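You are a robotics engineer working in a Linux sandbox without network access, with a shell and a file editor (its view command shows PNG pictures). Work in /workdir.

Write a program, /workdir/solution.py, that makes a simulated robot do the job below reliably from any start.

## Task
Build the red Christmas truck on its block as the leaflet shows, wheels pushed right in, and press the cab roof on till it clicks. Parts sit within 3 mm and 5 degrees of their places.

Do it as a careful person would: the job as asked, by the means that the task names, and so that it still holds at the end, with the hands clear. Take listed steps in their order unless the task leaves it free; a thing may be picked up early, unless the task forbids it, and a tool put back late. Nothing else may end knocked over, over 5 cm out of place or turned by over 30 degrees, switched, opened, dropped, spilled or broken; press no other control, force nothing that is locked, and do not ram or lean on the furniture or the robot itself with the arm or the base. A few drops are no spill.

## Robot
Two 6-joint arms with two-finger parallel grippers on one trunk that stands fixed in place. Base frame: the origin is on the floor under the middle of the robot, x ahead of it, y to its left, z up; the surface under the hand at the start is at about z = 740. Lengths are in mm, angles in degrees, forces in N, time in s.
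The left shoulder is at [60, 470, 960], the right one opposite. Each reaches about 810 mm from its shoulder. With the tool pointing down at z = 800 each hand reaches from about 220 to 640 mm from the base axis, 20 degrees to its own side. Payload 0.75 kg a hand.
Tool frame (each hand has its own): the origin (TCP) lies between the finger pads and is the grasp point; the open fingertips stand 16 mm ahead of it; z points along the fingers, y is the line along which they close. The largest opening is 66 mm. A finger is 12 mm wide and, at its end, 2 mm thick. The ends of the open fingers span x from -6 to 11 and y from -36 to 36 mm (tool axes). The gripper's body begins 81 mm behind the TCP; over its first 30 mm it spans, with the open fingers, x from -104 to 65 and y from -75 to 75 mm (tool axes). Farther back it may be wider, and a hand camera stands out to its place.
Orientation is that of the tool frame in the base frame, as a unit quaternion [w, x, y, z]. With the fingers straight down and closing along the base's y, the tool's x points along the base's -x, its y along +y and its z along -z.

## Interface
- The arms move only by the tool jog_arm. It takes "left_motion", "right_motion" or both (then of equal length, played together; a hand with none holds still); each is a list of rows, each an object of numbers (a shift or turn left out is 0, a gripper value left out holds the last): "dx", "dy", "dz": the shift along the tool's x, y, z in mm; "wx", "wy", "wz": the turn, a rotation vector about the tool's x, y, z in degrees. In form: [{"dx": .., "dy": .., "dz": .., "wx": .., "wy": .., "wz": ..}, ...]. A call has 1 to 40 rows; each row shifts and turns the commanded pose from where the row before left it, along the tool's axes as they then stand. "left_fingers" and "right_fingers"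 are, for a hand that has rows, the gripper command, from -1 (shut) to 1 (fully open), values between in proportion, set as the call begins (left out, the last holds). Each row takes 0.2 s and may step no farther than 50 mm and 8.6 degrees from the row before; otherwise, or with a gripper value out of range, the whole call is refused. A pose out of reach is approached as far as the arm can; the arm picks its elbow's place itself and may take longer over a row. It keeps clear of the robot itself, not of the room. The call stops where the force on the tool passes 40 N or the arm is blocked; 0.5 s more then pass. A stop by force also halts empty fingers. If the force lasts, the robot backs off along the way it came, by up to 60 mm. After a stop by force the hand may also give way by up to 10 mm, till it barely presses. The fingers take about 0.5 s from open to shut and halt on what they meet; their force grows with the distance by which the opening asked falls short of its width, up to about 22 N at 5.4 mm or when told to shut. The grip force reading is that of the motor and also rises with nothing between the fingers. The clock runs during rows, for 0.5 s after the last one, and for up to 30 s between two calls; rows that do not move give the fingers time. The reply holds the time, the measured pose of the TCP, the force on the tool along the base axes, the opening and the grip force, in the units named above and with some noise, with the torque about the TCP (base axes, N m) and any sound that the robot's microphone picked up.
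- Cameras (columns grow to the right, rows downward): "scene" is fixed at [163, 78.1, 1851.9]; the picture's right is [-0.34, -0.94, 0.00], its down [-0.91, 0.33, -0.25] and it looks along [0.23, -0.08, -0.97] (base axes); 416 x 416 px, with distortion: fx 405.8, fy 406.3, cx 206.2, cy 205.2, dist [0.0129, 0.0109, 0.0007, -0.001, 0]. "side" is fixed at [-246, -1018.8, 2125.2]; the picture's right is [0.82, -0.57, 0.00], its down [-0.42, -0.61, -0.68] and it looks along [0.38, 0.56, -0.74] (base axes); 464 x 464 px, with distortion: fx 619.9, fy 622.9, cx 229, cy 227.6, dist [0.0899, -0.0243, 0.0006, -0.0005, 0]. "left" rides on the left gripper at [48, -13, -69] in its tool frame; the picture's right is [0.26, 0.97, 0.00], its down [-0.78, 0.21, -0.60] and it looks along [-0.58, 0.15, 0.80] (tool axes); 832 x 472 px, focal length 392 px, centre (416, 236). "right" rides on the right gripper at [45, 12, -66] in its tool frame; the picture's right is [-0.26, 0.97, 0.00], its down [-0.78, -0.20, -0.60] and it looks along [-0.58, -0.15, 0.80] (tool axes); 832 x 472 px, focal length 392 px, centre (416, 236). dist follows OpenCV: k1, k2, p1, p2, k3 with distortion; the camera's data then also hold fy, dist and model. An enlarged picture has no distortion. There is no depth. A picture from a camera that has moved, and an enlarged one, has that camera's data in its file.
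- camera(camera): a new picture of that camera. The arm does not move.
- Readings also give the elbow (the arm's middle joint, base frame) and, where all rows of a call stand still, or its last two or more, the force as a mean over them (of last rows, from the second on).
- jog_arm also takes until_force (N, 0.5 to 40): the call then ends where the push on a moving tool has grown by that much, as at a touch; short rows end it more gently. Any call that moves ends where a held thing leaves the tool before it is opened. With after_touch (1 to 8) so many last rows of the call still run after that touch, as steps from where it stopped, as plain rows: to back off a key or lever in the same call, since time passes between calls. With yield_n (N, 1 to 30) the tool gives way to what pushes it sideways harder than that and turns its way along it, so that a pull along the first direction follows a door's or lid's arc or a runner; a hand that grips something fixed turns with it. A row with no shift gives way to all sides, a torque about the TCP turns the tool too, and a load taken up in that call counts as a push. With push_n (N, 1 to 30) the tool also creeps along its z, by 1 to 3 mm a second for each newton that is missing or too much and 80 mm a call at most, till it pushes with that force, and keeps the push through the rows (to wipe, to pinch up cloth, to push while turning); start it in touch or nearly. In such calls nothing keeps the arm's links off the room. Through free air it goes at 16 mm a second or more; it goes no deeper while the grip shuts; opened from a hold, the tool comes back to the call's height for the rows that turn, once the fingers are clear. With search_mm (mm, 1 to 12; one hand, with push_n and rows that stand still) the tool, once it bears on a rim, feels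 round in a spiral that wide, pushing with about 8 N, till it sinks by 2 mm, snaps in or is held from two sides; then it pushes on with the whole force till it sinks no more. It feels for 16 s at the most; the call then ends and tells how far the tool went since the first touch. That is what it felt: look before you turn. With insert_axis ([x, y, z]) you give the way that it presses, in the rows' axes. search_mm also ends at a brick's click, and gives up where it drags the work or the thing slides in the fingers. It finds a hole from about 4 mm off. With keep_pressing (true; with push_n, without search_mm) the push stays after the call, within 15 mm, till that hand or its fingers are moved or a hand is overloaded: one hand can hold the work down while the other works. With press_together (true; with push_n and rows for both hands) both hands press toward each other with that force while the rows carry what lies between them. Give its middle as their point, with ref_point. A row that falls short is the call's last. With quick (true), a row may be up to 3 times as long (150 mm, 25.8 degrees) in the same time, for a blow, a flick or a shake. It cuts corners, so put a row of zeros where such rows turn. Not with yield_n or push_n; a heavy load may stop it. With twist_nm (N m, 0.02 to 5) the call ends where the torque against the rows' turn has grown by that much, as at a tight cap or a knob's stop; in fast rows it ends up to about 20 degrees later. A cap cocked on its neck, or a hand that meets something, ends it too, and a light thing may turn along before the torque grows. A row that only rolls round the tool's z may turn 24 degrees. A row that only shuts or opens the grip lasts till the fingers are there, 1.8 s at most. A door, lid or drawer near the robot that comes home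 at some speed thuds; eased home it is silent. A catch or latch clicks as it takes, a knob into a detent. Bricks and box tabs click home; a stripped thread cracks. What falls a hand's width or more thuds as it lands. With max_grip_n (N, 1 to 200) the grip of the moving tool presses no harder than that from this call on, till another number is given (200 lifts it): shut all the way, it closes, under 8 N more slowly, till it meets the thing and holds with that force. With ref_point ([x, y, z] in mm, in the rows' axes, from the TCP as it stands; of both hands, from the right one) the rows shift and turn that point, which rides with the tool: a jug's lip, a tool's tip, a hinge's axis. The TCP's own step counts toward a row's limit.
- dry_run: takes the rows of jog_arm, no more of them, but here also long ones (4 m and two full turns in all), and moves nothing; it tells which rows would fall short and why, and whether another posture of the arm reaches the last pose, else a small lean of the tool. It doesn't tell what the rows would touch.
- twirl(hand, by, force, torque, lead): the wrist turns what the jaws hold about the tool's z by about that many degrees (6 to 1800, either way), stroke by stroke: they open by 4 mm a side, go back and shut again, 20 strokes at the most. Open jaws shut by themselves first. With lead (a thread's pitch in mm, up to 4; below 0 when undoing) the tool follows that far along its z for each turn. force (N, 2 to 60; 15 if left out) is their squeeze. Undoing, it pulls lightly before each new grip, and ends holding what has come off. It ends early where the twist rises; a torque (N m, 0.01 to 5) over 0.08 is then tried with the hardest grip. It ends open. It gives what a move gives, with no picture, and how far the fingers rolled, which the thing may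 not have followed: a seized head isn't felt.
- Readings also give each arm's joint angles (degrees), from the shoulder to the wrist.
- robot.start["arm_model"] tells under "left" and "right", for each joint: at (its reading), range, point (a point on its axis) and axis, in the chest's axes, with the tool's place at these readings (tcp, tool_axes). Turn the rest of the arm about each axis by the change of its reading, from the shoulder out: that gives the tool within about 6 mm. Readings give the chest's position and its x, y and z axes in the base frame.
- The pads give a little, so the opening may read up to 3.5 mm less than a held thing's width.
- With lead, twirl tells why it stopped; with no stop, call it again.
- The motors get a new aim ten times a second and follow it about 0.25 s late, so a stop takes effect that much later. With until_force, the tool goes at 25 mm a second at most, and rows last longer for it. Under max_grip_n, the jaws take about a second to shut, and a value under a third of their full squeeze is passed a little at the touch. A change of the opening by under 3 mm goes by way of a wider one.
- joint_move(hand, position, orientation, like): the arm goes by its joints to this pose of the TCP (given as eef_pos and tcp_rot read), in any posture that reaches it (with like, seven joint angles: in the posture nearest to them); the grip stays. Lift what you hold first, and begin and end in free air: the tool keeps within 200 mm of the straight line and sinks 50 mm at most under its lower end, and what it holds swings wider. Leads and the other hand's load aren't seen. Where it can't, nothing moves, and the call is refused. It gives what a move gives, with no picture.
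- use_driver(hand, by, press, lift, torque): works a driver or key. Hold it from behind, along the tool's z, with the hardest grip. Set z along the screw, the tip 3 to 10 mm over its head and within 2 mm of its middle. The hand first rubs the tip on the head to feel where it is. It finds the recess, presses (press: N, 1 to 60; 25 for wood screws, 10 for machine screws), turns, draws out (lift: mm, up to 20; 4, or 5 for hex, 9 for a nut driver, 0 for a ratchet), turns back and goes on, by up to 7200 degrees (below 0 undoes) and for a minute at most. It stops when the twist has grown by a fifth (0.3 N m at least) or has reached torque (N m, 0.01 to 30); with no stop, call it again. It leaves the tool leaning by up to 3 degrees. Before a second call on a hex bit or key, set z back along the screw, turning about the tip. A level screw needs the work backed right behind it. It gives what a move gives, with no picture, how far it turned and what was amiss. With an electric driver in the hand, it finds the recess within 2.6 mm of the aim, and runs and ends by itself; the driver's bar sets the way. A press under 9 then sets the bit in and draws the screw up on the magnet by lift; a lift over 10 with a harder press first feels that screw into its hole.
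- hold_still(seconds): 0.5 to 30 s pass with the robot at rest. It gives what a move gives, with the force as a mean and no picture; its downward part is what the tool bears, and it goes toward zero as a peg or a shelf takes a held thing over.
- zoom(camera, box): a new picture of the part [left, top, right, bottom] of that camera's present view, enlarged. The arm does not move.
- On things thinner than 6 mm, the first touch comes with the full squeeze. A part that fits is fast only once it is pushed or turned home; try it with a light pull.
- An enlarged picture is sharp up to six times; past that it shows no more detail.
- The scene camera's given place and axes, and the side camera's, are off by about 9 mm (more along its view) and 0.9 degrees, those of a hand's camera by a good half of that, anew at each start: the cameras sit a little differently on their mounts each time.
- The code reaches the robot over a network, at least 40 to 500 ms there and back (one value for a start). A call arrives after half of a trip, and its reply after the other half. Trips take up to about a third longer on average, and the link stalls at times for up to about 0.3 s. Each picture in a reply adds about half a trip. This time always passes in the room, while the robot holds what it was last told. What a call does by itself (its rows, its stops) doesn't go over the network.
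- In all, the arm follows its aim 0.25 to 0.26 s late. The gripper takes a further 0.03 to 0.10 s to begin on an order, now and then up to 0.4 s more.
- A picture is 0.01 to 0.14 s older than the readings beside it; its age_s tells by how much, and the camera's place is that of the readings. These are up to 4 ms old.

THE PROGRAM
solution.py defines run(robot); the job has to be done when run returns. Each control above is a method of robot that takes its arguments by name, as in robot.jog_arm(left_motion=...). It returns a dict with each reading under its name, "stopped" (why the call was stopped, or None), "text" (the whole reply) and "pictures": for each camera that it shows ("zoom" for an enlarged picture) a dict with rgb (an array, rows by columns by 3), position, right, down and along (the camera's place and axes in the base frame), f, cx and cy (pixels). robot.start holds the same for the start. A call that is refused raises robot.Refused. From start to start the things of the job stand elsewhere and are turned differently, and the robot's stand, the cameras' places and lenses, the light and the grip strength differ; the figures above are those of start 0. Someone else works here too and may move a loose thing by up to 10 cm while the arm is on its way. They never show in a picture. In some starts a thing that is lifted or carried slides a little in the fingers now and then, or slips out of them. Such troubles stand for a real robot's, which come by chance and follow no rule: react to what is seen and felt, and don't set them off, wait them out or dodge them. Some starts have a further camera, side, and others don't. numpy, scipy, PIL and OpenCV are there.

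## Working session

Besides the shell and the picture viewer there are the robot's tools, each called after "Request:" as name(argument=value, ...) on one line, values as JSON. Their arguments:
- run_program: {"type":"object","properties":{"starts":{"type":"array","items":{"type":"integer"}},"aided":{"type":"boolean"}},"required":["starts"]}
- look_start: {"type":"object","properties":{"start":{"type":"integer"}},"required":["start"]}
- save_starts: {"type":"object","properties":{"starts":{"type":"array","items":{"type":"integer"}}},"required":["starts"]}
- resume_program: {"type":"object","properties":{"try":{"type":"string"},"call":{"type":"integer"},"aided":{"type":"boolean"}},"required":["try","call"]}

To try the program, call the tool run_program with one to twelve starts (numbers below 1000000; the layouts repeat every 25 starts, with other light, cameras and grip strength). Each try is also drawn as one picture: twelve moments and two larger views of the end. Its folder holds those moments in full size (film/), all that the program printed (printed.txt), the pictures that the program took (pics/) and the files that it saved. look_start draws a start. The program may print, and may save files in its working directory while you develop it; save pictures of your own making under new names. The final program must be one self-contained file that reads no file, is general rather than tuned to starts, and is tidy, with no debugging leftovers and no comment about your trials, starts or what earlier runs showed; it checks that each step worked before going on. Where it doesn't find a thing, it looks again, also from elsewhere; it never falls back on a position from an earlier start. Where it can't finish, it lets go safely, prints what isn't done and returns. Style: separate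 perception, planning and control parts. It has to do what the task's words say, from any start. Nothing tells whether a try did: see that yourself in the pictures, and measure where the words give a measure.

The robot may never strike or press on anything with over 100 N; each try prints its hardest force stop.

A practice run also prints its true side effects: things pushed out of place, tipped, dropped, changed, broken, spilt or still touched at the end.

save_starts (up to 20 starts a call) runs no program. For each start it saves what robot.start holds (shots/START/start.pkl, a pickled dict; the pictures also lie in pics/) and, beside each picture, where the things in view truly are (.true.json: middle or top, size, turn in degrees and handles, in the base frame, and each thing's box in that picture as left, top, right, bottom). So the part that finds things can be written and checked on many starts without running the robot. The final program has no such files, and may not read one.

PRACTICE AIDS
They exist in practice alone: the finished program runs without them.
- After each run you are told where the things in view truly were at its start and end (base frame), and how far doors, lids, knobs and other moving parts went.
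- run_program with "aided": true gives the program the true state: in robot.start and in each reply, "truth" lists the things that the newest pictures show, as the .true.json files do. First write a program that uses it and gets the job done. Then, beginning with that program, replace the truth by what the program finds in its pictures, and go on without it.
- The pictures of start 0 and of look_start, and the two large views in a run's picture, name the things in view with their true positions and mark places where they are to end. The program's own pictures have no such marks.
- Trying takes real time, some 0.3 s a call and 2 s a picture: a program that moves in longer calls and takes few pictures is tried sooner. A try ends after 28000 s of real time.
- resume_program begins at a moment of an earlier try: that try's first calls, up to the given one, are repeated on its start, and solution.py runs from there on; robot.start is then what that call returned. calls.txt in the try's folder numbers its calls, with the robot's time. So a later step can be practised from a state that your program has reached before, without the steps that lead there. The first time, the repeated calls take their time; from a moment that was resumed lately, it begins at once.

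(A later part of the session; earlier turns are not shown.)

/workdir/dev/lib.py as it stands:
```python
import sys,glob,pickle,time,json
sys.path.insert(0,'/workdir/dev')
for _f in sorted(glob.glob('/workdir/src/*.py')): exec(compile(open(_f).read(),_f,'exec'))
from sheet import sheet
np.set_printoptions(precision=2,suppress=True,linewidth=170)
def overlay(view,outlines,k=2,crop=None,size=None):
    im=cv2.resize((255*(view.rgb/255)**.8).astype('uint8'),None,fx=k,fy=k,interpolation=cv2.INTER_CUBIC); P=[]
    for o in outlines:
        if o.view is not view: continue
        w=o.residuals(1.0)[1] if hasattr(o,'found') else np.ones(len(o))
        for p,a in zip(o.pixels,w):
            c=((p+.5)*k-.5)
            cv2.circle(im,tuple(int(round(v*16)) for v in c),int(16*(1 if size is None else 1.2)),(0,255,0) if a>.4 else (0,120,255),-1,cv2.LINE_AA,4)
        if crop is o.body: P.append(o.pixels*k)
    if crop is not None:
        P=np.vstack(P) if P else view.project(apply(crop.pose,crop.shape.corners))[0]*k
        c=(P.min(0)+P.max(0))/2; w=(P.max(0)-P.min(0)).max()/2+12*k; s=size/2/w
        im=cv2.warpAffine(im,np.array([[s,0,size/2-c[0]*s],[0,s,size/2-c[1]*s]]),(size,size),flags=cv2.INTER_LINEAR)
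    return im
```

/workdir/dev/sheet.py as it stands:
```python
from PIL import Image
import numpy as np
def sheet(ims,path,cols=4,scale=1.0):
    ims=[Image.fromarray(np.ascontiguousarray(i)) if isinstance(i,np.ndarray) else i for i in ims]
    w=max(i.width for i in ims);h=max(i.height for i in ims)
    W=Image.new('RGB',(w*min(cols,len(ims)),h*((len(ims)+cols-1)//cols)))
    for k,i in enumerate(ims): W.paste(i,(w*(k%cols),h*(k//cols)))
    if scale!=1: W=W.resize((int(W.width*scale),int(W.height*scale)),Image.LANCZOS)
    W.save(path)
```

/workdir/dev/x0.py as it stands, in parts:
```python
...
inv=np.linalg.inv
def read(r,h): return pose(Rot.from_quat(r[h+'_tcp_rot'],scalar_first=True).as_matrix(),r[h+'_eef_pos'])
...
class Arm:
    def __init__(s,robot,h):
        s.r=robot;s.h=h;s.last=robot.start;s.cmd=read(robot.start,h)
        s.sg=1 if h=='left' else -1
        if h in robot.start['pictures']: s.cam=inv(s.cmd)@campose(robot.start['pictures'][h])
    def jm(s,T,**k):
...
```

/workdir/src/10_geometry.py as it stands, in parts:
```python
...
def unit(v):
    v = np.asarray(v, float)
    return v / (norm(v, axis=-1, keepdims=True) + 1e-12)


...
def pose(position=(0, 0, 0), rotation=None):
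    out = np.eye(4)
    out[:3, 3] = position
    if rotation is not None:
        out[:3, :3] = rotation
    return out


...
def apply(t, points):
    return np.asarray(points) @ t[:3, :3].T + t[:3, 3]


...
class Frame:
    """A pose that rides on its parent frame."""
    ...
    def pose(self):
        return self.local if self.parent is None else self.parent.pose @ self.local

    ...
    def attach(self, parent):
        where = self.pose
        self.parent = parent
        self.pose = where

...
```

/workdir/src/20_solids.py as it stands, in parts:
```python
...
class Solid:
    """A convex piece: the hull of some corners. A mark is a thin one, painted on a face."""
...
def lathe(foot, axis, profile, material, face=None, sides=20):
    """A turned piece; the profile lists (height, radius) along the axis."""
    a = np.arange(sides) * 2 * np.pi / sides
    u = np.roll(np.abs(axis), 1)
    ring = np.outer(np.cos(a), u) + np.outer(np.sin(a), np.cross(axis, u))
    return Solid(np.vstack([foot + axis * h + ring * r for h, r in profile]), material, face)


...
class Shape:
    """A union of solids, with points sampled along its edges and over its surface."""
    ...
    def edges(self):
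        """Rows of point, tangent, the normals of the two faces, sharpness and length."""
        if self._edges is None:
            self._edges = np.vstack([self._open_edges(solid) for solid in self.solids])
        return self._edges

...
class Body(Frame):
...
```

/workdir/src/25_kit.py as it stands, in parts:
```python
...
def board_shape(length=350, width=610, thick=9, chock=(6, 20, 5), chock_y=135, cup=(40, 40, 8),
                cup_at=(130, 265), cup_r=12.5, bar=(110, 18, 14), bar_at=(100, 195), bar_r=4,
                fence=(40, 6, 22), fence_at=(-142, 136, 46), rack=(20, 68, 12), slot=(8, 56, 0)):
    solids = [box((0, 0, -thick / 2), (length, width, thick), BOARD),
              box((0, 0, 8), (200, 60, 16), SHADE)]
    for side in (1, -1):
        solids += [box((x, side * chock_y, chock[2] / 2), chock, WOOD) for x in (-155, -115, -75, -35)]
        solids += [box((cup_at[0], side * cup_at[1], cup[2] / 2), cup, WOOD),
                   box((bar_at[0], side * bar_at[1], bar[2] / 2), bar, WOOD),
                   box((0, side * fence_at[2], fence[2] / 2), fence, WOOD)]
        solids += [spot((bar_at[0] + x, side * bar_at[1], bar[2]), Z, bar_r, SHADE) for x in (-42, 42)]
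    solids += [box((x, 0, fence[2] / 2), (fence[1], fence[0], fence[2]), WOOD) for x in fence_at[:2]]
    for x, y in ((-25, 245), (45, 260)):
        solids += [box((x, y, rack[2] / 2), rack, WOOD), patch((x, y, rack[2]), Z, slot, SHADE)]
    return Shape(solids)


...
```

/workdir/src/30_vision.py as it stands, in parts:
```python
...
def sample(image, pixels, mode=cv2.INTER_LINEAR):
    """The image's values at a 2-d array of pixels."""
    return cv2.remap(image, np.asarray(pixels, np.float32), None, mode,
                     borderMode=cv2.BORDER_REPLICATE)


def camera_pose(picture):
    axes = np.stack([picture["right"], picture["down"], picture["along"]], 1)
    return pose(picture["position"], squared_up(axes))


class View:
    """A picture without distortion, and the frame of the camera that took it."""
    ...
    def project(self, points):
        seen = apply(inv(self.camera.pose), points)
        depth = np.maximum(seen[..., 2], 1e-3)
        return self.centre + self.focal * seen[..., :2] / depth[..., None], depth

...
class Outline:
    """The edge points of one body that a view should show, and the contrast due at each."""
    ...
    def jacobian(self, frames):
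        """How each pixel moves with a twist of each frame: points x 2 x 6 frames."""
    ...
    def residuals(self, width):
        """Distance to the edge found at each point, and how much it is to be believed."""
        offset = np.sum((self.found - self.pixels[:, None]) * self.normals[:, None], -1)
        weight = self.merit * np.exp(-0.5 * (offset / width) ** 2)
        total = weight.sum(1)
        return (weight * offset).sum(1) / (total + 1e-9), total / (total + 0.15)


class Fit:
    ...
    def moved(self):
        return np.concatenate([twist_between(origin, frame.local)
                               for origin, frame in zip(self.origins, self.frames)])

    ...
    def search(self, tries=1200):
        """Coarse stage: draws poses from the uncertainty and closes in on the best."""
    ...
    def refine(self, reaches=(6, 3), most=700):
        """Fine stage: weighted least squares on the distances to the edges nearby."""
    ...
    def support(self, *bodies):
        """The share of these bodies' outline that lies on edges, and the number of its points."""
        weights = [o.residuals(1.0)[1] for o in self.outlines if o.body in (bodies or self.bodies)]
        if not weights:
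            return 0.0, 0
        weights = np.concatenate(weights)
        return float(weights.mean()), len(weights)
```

View /tmp/a.png

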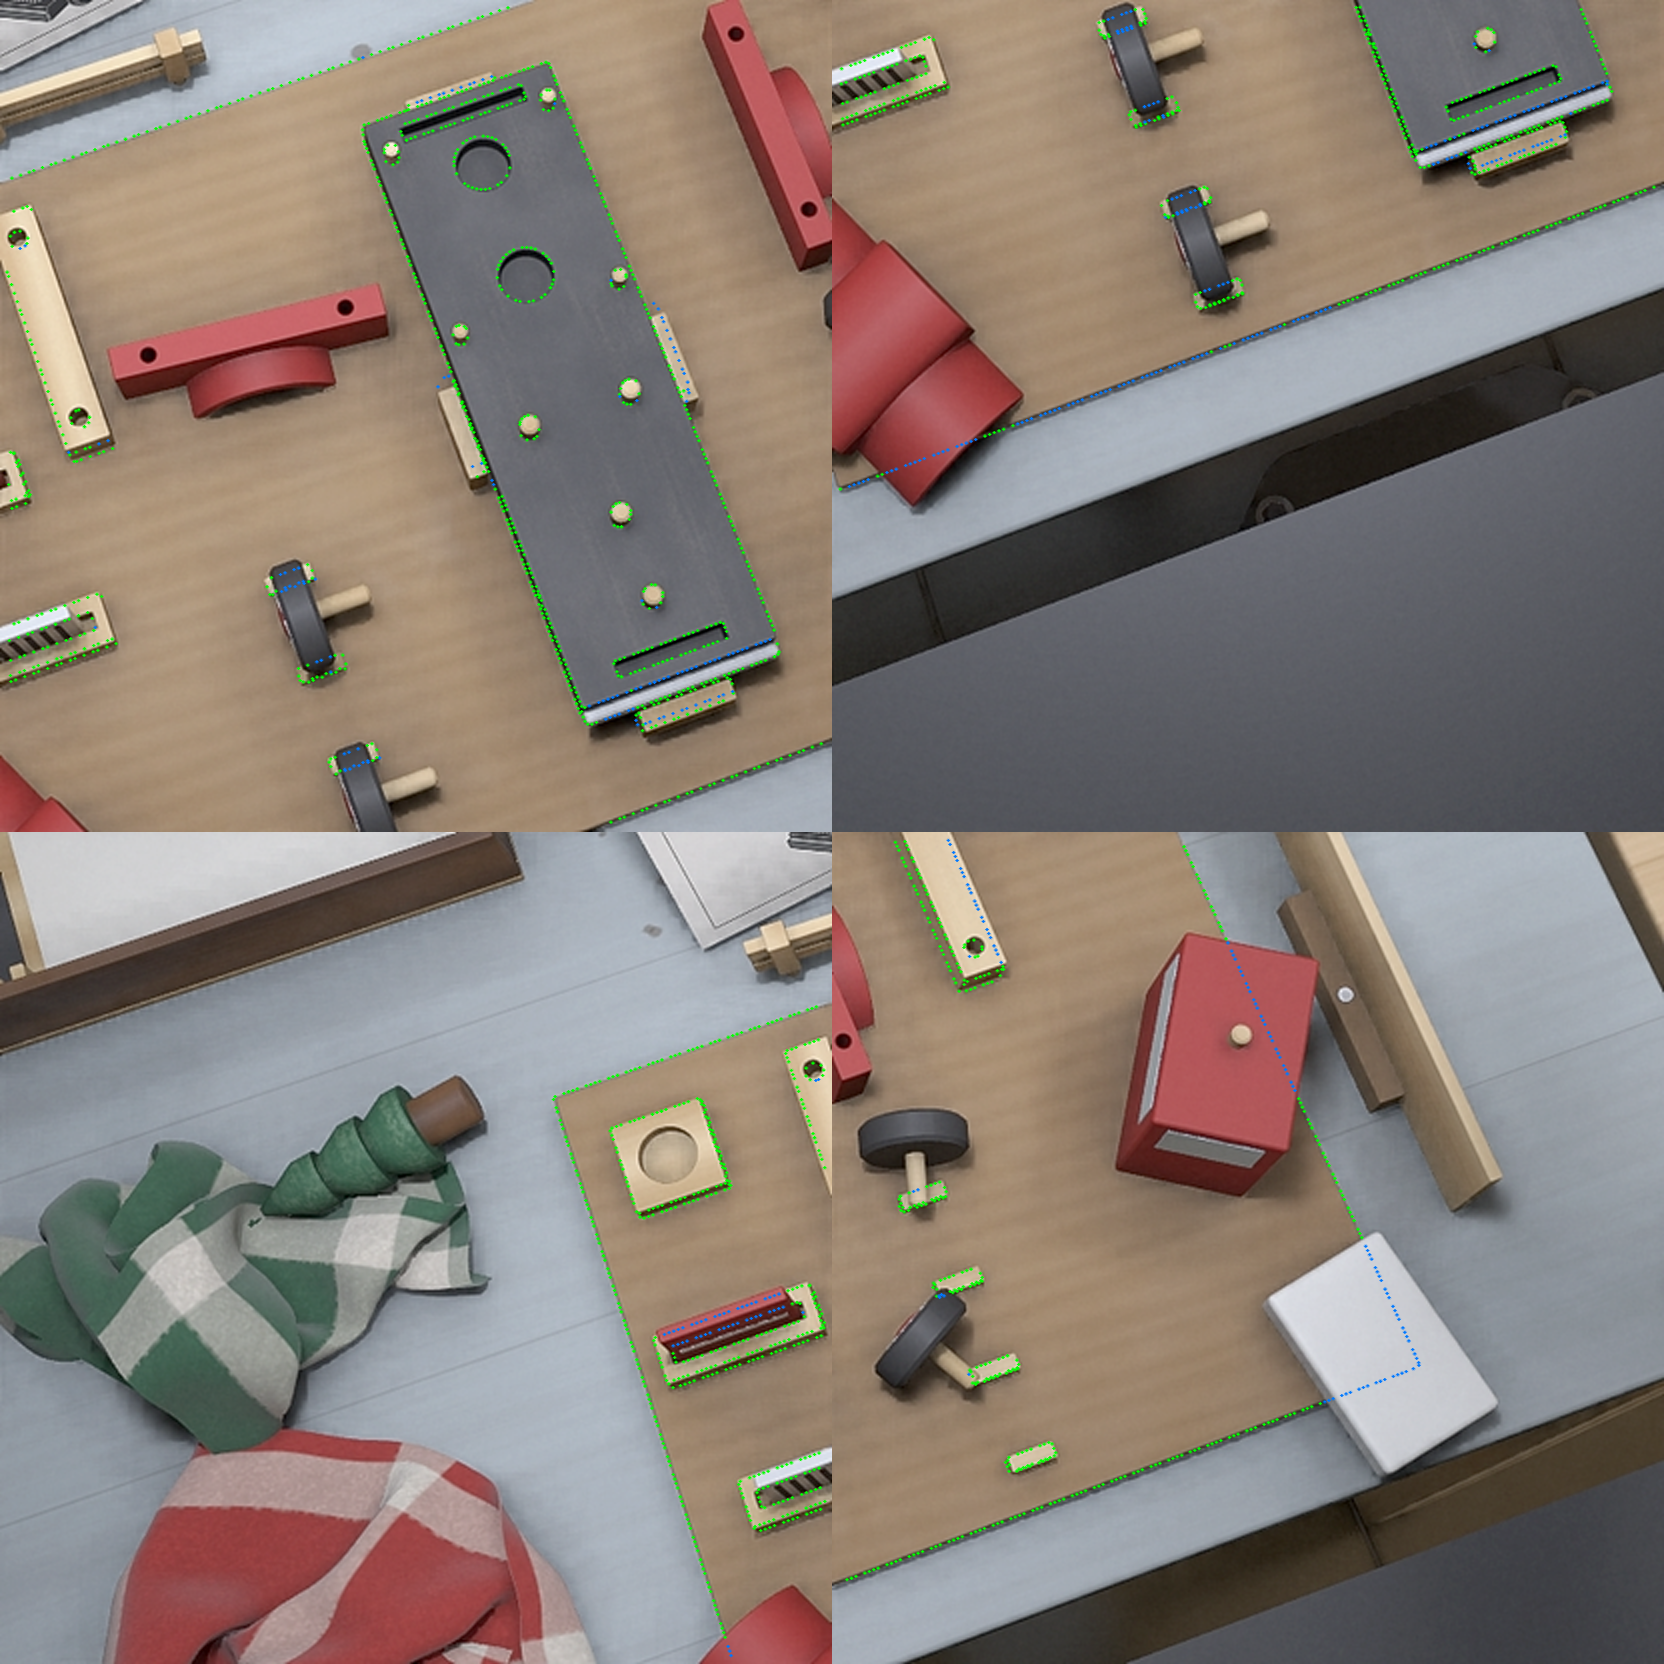

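```bash
cd /workdir && sed -i 's/fence=(40, 6, 22), fence_at=(-142, 136, 46)/fence=(40, 8, 22), fence_at=(-143, 137, 47, -3)/; s/box((0, side \* fence_at\[2\]/box((fence_at[3], side * fence_at[2]/; s/bar=(110, 18, 14)/bar=(110, 20, 16)/' src/25_kit.py && cat > dev/dims.py <<'E'
exec(open('/workdir/dev/lib.py').read())
import inspect
from scipy.spatial import cKDTree
BUILD={'board':board_shape,'truck chassis':chassis_shape,'truck wheel':wheel_shape,'bed side':bed_side_shape,'stake rail':rail_shape,'little fir tree':tree_shape,'truck hood':hood_shape,'truck cab':cab_shape,'radiator grille':grille_shape,'tailgate':tailgate_shape,'cab roof':roof_shape}
PAR={n:{k:np.array(p.default,float) for k,p in inspect.signature(f).parameters.items()} for n,f in BUILD.items()}
def mk(n,P=None): return BUILD[n](**{k:(float(v) if v.ndim==0 else tuple(v)) for k,v in (P or PAR[n]).items()})
SH={n:mk(n) for n in BUILD}
IDX=[(n,k,i) for n in PAR for k in PAR[n] for i in range(PAR[n][k].size)]
P0=np.array([PAR[n][k].flat[i] for n,k,i in IDX])
table=Body('table',Shape([box((250,0,-19),(900,1300,20),TABLE)]))
def tpose(t,K):
    c=SH[t['name']].corners; T=pose(np.array(t['centre'])-K,rot((0,0,t['yaw'])))
    return T@pose(-(c.min(0)+c.max(0))/2)
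def mkworld(truth):
    c=[t for t in truth if t['name']=='radiator grille'][0]['centre']; K=np.array([c[0]+25,c[1]-245,749])
    board=Body('board',SH['board']); ch=Body('truck chassis',SH['truck chassis'],pose((0,0,36)))
    parts=[Body(t['name'],SH[t['name']],tpose(t,K)) for t in truth if t['name'] in SH and t['name']!='truck chassis' and t['tilt']==0]
    for b,t in zip(parts,[t for t in truth if t['name'] in SH and t['name']!='truck chassis' and t['tilt']==0]):
        b.local[2,3]+=t['foot_top_z'][0]-749-apply(b.pose,b.shape.corners)[:,2].min()
    return K,board,ch,parts
def fixed_sets():
    out=[]
    for s in (0,2,3,11):
        D=pickle.load(open(f'/workdir/runs/005_start{s}/d.pkl','rb')); K,board,ch,parts=mkworld(D['start']['truth'])
        sc=[table,board,ch]+parts; views=[]; free={}
        for pics in (D['tiles']+[p for t,p in D['z'][:15]],[p for t,p in D['zs'][:15]]):
            cam=Frame(inv(pose(K))@camera_pose(pics[0])); piv=Frame(); cam.attach(piv); V=[View(p,cam) for p in pics]
            for it in range(3): f=Fit(V,[board,ch]+parts,sc,{piv:[20,20,10,.6,.6,.6]}).search()
            f.refine(); print(s,f.support(board),f.support(ch)); views+=V; free[piv]=[15,15,10,.6,.6,.6]
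        for b in parts:
            free[b]=[1,1,.5 if 'wheel' in b.name else .02,.05,.05,1]
        out.append(Fit(views,[board,ch]+parts,sc,free))
    return out
def dimfit(fits,reaches,sig=3):
  for reach in reaches:
    dE={}
    for j,(n,k,i) in enumerate(IDX):
        P={a:b.copy() for a,b in PAR[n].items()}; P[k].flat[i]+=1e-3
        e0=SH[n].edges; e1=mk(n,P).edges; d,ix=cKDTree(e1[:,:3]).query(e0[:,:3])
        dE.setdefault(n,[]).append((j,np.where(d[:,None]<.01,(e1[ix,:3]-e0[:,:3])*1e3,0)))
    trees={n:cKDTree(SH[n].edges[:,:3]) for n in SH}
    cur=np.array([PAR[n][k].flat[i] for n,k,i in IDX])
    H=np.eye(len(IDX))*(1/sig**2+1); g=(P0-cur)/sig**2
    for f in fits:
        f.refine((reach,)); A=np.linalg.inv(f.prior); a=-A@f.moved(); B=np.zeros((len(A),len(IDX)))
        for o in f.outlines:
            J=np.einsum('ni,nik->nk',o.normals,o.jacobian(f.frames)); e,w=o.residuals(reach/3); w=w/3
            A+=(J.T*w)@J; a+=J.T@(w*e)
            if o.body.name not in SH: continue
            Jb=np.einsum('ni,nik->nk',o.normals,o.jacobian([o.body]))[:,:3]; ix=trees[o.body.name].query(o.points)[1]
            js=[j for j,d in dE[o.body.name]]; G=np.stack([(d[ix]*Jb).sum(1) for j,d in dE[o.body.name]],1)
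            H[np.ix_(js,js)]+=(G.T*w)@G; g[js]+=G.T@(w*e); B[:,js]+=(J.T*w)@G
        H-=B.T@np.linalg.solve(A,B); g-=B.T@np.linalg.solve(A,a)
    st=np.linalg.solve(H,g)
    for (n,k,i),d in zip(IDX,st): PAR[n][k].flat[i]+=d
    for n in SH: SH[n]=mk(n)
    for f in fits:
        for b in f.scenery:
            if b.name in SH: b.shape=SH[b.name]
  for n in PAR: print(n,', '.join(f'{k}={np.round(v,1).tolist()}' for k,v in PAR[n].items()))
def gallery(fits,names,n,size=370):
    ims=[]
    for name in names:
        c=sorted([(len(o),id(o),o,f) for f in fits for o in f.outlines if o.body.name==name],reverse=True); seen=set(); k=0
        for _,_,o,f in c:
            if (id(o.view.camera),id(o.body)) in seen: continue
            seen.add((id(o.view.camera),id(o.body))); ims.append(overlay(o.view,[o],2,o.body,size)); k+=1
            if k==n: break
    return ims
if __name__=='__main__':
    fits=fixed_sets(); dimfit(fits,[9,9,7,7,5,5,4,4,3,3])
    for f in fits: f.refine((3,))
    sheet(gallery(fits,['truck wheel','bed side','stake rail','little fir tree','truck hood','truck cab'],3)+gallery(fits,['radiator grille','tailgate','cab roof'],2),'/tmp/a.png',6,0.85)
E
time python3 dev/dims.py
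```

```text
0 (0.7075274610990968, 5266) (0.7125955506375936, 1396)
0 (0.580473746129709, 6223) (0.6326577319930174, 2142)
2 (0.6902196875083965, 6232) (0.7149927489395882, 2004)
2 (0.6288756716675403, 6153) (0.6278897139788467, 2060)
3 (0.7530846494890314, 8154) (0.7301457642484562, 2386)
3 (0.6293272220812971, 4369) (0.6290217977506617, 815)
11 (0.7030872175562367, 6782) (0.6670091832972087, 1354)
11 (0.59128787437966, 6794) (0.6429351214516122, 2507)
board length=349.5, width=609.6, thick=8.4, chock=[6.7, 19.6, 6.0], chock_y=135.0, cup=[39.6, 39.5, 8.8], cup_at=[130.1, 265.1], cup_r=12.5, bar=[107.6, 19.6, 17.9], bar_at=[100.1, 195.0], bar_r=4.1, fence=[39.5, 8.1, 21.8], fence_at=[-143.7, 137.5, 46.7, -4.8], rack=[21.7, 67.5, 11.9], slot=[7.8, 58.3, 0.2]
truck chassis size=[263.7, 84.1, 19.6], bumper_at=[-135.1, 0.1, -11.7], bumper=[4.7, 83.6, 12.6], big=[3.9, 12.2], small=[2.9, 12.2], hood=[-100.0, -63.9], cab=[-16.9, 22.0], bed=[30.1, 114.1, 35.0], tree=[45.9, 97.8, 11.8], axle=[-82.1, 71.9, -8.9, 4.1], front=[-121.9, 6.9, 47.3], rear=[123.0, 5.0, 55.2]
truck wheel r=23.0, w=13.9, c=[1.9, 1.8], axle=[3.8, 21.9], hub=[14.9, 8.3], hub_h=[0.2, 0.8]
bed side size=[115.6, 13.7, 33.9], out=22.8, arch=[33.9, 28.1, 10.1, 66.6], hole=[42.0, 3.4]
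stake rail post=[9.5, 11.6, 31.5], at=42.0, pin=[3.0, 12.2], slat=[111.4, 5.8, 10.9], heights=[11.8, 23.2]
little fir tree trunk=10.6, t1=[24.0, 19.1, 32.3, 19.0, 50.1, 9.2], t2=[46.2, 16.6, 53.8, 16.6, 72.2, 7.4], t3=[68.8, 12.5, 78.9, 12.6, 100.1, 2.0]
truck hood length=69.6, half=24.8, wall=24.0, top=37.4, out=57.8, arch=[33.9, 27.9, 9.9, 66.7]
truck cab size=[55.9, 84.0, 72.2], bevel=1.5, knob=[4.0, 7.7], pane=[54.5, 24.0, 68.1, 40.2], pane_x=0.0
radiator grille size=[5.7, 45.3, 43.8], pitch=6.4, bar=[25.8, 2.9, 36.5]
tailgate size=[5.7, 53.4, 43.9], bar=[21.9, 46.3, 5.0]
cab roof size=[56.9, 86.8, 14.7], bevel=1.7
real	2m31.782s
user	2m29.009s
sys	0m2.194s
```

View /tmp/a.png

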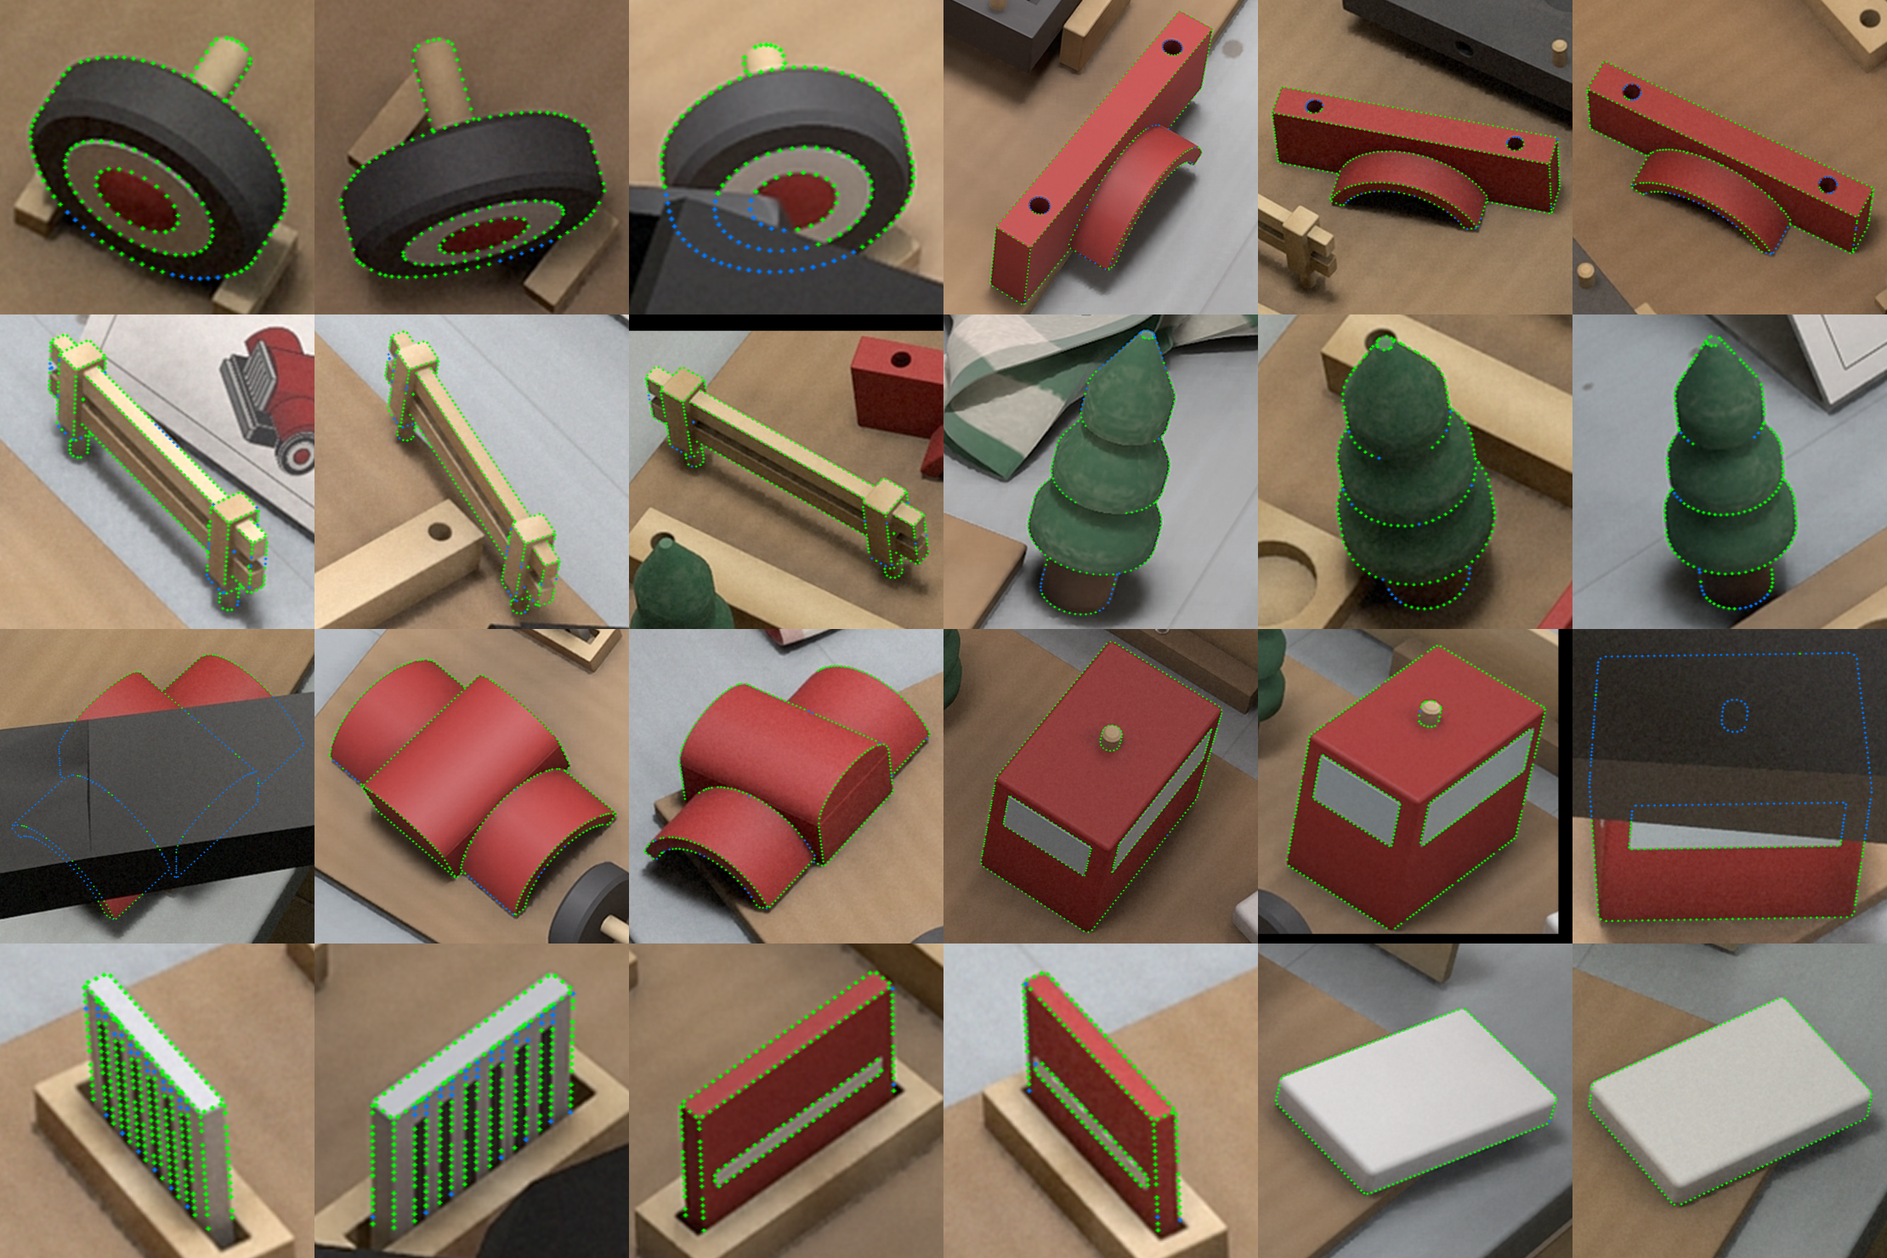

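```bash
cd /workdir && python3 - <<'E'
import re
s=open('src/25_kit.py').read()
def sig(name,new):
    global s
    s=re.sub(r'def %s\(.*?\):\n'%name,'def %s(%s):\n'%(name,new),s,count=1,flags=re.S)
sig('board_shape','length=349.6, width=609.6, thick=8.5, chock=(6.7, 19.7, 6), chock_y=135, cup=(39.6, 39.6, 8.9), cup_at=(130, 265), bar=(107.6, 19.6, 17.9), bar_at=(100, 195), bar_r=4.1, fence=(39.6, 7.8, 21.8), fence_at=(-143.5, 137.5, 47, -5), rack=(21.7, 67.6, 11.9), slot=(8, 58.2, 0)')
sig('chassis_shape','size=(263.8, 84, 19.8), bumper_at=(-135, 0, -11.5), bumper=(5.6, 83.8, 12.5), big=(3.95, 12.1), small=(2.95, 12.1), hood=(-100, -64), cab=(-17, 22), bed=(30, 114, 35), tree=(46, 98, 11.8), axle=(-82, 72, -10, 4.5), front=(-122, 7.2, 47.2), rear=(123, 7.2, 55.2)')
sig('wheel_shape','r=23, w=14, c=(2, 2), axle=(3.9, 22), hub=(15, 8.3), hub_h=(0.3, 0.8)')
sig('hood_shape','length=69.7, half=24.9, wall=24, top=37.5, out=57.9, arch=(34, 28, 10, 66.7)')
sig('cab_shape','size=(56, 84, 72), bevel=1.5, knob=(4, 8), pane=(54.5, 24, 68, 40), pane_x=0')
sig('roof_shape','size=(57.4, 87.4, 14), bevel=1.8')
sig('grille_shape','size=(5.8, 45.6, 43.9), pitch=6.4, bar=(25, 3, 30)')
sig('tailgate_shape','size=(5.8, 53.6, 43.9), bar=(22, 46, 4)')
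sig('bed_side_shape','size=(115.8, 13.8, 34), out=22.9, arch=(34, 28, 10, 66.7), hole=(42, 3.5)')
sig('rail_shape','post=(9.6, 11.6, 31.7), at=42, pin=(3, 12), slat=(111.6, 5.8, 9.8), heights=(9, 24)')
sig('tree_shape','trunk=10.8, t1=(24, 19, 32, 19, 50, 9.2), t2=(46, 16.5, 54, 16.5, 72, 7.4), t3=(68.5, 12.5, 79, 12.5, 100, 2)')
s+='''

def finger_shape(mid=2.5, tip=(16, 5, 2), inner=(-50, 24, 4), outer=(-48, 11, 30), lean=0):
    corners = [(mid + side * half, y + lean * (z - tip[0]) / 66, z) for side in (1, -1) for z, half, y in (
        (*tip[:2], 0), tip, (*inner[:2], 0), inner, outer)]
    return Shape([Solid(corners, ROBOT), box((mid, 16, -66), (50, 32, 36), ROBOT)])
'''
open('src/25_kit.py','w').write(s)
E
cat > /tmp/t2.py <<'E'
exec(open('/workdir/dev/lib.py').read())
import x0
ims=[]
D=pickle.load(open('runs/006_start10/d.pkl','rb'))
for h in ('left','right'):
  for op in (0,1):
    V=[v for v in D['views'] if v[0]==h and (v[2][h+'_grip_width']>60)==op]
    im=np.median([v[3]['rgb'] for v in V],0); im=(255*np.clip(im/160,0,1)**.5).astype('uint8')
    _,T,r,p=V[0]; T=x0.read(r,h); w=r[h+'_grip_width']; print(w)
    v=View(p,Frame(inv(T)@camera_pose(p)))
    for sg in (1,-1):
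        for a,b,*_ in finger_shape().solids[0].edges:
            u=v.project((np.array([a,b])+[0,w/2,0])*[1,sg,1])[0].astype(int); cv2.line(im,u[0],u[1],(0,255,0),1)
    ims.append(im)
sheet(ims,'/tmp/a.png',2)
ims=[]
for r,pics in D['grip']:
    T=x0.read(r,'left'); w=r['left_grip_width']; p=pics[0]; v=View(p,Frame(inv(T)@camera_pose(p)))
    e=unit(v.camera.pose[:3,3]); print(e,w)
    u=unit(np.cross(Z,e)); a,b=np.meshgrid(np.arange(-130,130,.55),np.arange(-260,50,.55))
    im=sample(p['rgb'],v.project(a[...,None]*u+b[...,None]*Z)[0],cv2.INTER_CUBIC); im=(255*(im/255)**.55).astype('uint8')
    im[(np.abs((a+10)%20-10)<.6)&(np.abs((b+10)%20-10)<.6)]=(0,255,0); ims.append(im)
sheet(ims,'/tmp/b.png',4)
E
python3 /tmp/t2.py
```

```text
16.5
65.9
17.0
65.9
[-0.92 -0.37  0.12] 65.9
[-0.92 -0.37  0.12] 0.0
[-0.37  0.92  0.12] 0.0
[0.84 0.53 0.12] 32.9
```

View /tmp/a.png

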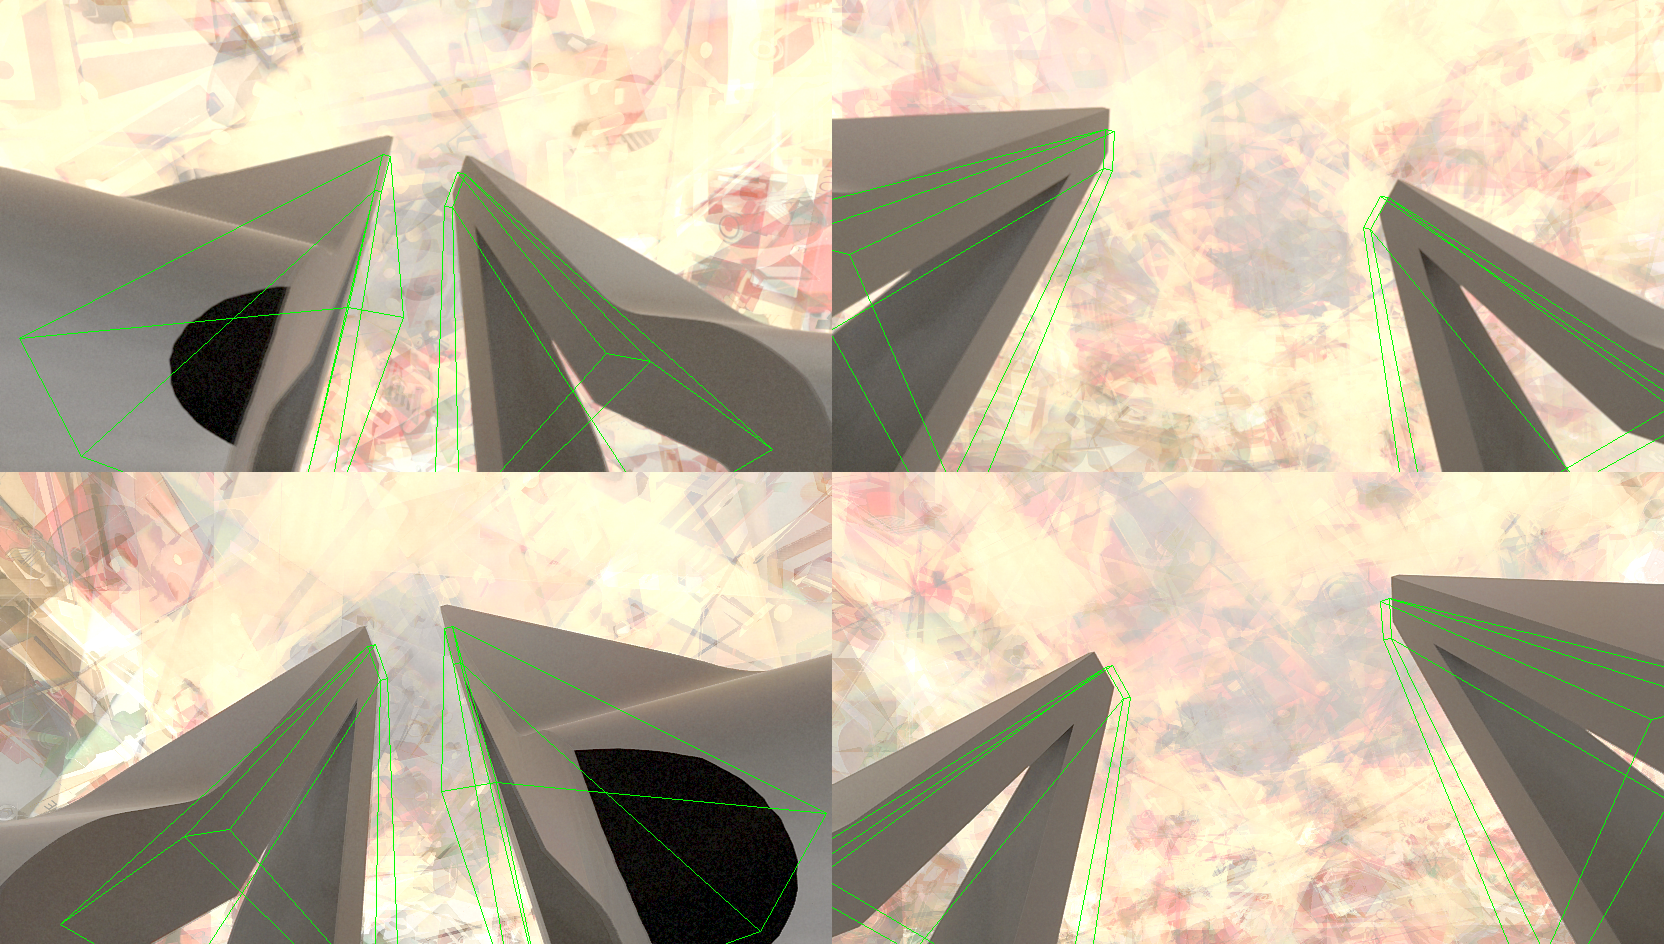

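View /tmp/b.png

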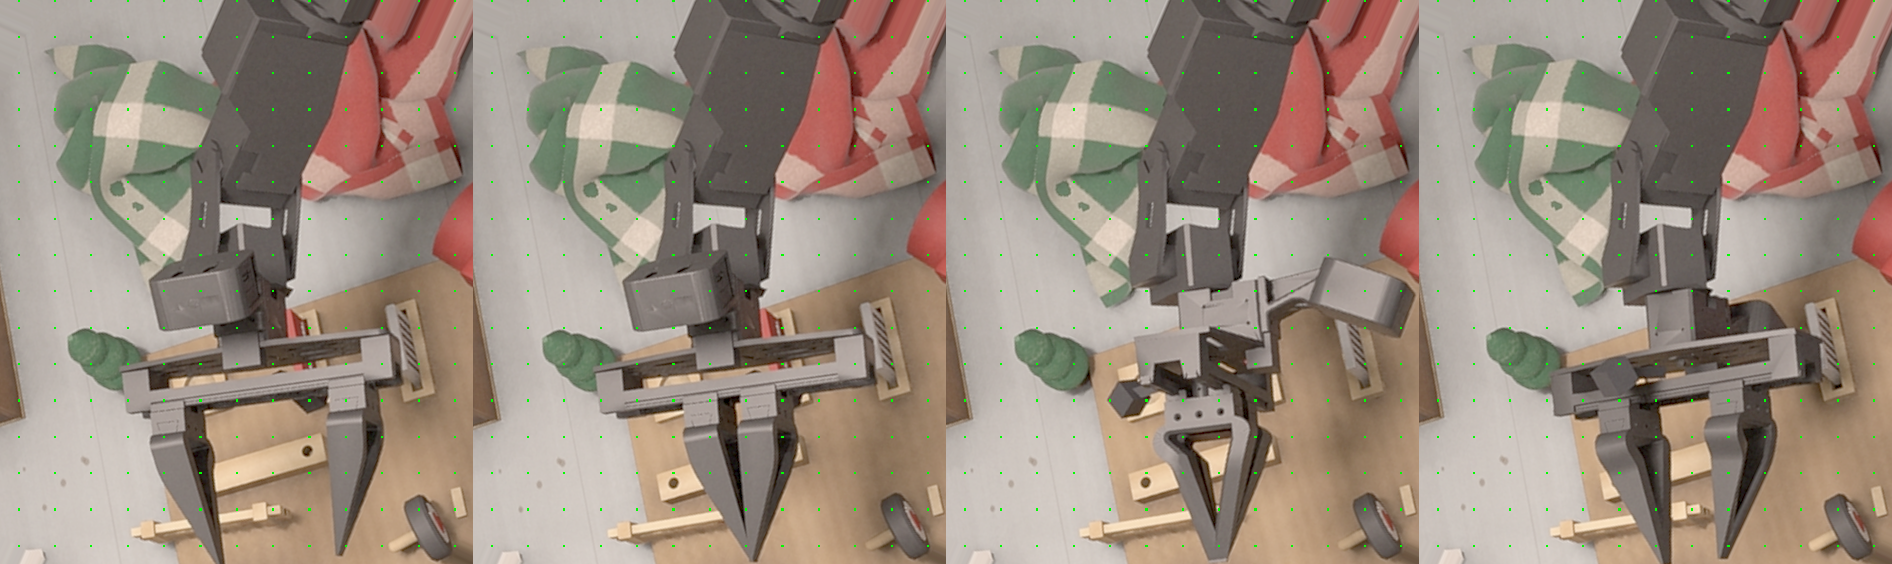

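```bash
cd /workdir && python3 - <<'E'
s=open('src/25_kit.py').read()
s=s[:s.index('def finger_shape')]+'''def finger_shape(tip=(17, 5, 1.5), base=(-46, 27, 20), gap=0.5, hump=(19, -52, 10, 22)):
    wedge = [(side * half, gap + y, z) for side in (1, -1) for z, half, thick in (tip, base)
             for y in (0, thick)]
    return Shape([Solid(wedge, ROBOT)] + [lathe((side * hump[0], gap, hump[1]), Y, [(0, hump[2]), (hump[3], hump[2])], ROBOT) for side in (1, -1)])
'''
open('src/25_kit.py','w').write(s)
E
cat > /tmp/t3.py <<'E'
src=open('/workdir/dev/dims.py').read().replace("if __name__","if 0 and __name__").replace("BUILD={","BUILD={'finger':finger_shape} or {")
exec(src)
import x0
fits=[]
def add(items,h):
    tool=Frame(); r,p=items[0]; cam=Frame(inv(x0.read(r,h))@camera_pose(p),tool); F=[]
    for r,p in items:
        w=r[h+'_grip_width']; k=len(F); off=pose((0,0,3000*k))
        F.append((View(p,cam),[Body('finger',SH['finger'],pose((2.5,sg*w/2,0),rot((0,0,90-90*sg)))) for sg in (1,-1)]))
    class MF(Fit):
        def trace(s,most):
            s.outlines=[Outline(v,b,bs,most) for v,bs in F for b in bs]; s.outlines=[o for o in s.outlines if len(o)]; return True
    f=MF([],sum([b for v,b in F],[]),sum([b for v,b in F],[]),{tool:[3,3,3,.3,.3,.3]}).search(); fits.append(f)
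for s in (3,10):
    D=pickle.load(open(f'runs/006_start{s}/d.pkl','rb'))
    for h in ('left','right'): add([(v[2],v[3]) for v in D['views'] if v[0]==h][:9],h)
for s in range(25):
    S=pickle.load(open(f'shots/{s}/start.pkl','rb'))
    for h in ('left','right'): add([(S,S['pictures'][h])],h)
dimfit(fits,[20,20,15,15,10,10,7,7,5,5,4,4,3,3,3,3],sig=5)
for f in fits: f.refine((3,))
M=np.array([f.moved() for f in fits]); print(M[::2].mean(0),M[1::2].mean(0),M.std(0)); print(np.array([f.support()[0] for f in fits])); print(M[[0,10,1,11,2,24,3,25]])
sheet([overlay(o.view,f.outlines,1) for f in fits[2:4] for o in f.outlines[2:6:2]],'/tmp/a.png',2)
E
time python3 /tmp/t3.py
```

```text
finger tip=[19.4, 4.8, -2.9], base=[-51.1, 24.8, 18.2], gap=3.1, hump=[17.3, -55.9, 9.0, 23.5]
[ 0.09  0.55  0.57 -0.   -0.   -0.18] [-0.91 -1.03 -0.49 -0.19  0.18  0.06] [4.02 2.84 3.72 0.57 0.94 0.53]
[0.44 0.37 0.44 0.46 0.45 0.47 0.51 0.5  0.34 0.41 0.52 0.41 0.45 0.35 0.56 0.46 0.55 0.41 0.34 0.45 0.59 0.42 0.54 0.48 0.31 0.35 0.51 0.37 0.47 0.29 0.49 0.3  0.41
 0.5  0.45 0.56 0.5  0.36 0.52 0.41 0.55 0.42 0.57 0.52 0.47 0.45 0.54 0.52 0.42 0.25 0.39 0.33 0.37 0.36]
[[-0.85  3.23 -1.86 -0.13 -2.22  0.01]
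 [-1.9   2.49 -2.59  0.26  0.55 -0.18]
 [ 0.76  1.57 -0.67 -1.8   1.8  -1.73]
 [-0.77  2.02 -1.37 -0.46  1.02  0.27]
 [-6.42  0.39  6.69  0.26 -1.92  0.45]
 [-3.03  2.32 -3.72  0.59  0.54 -0.17]
 [-7.57 -0.75  7.83 -0.93  0.98  0.69]
 [-3.23 -4.19 -4.88 -0.63  0.98  0.48]]
real	0m13.985s
user	0m13.164s
sys	0m0.730s
```

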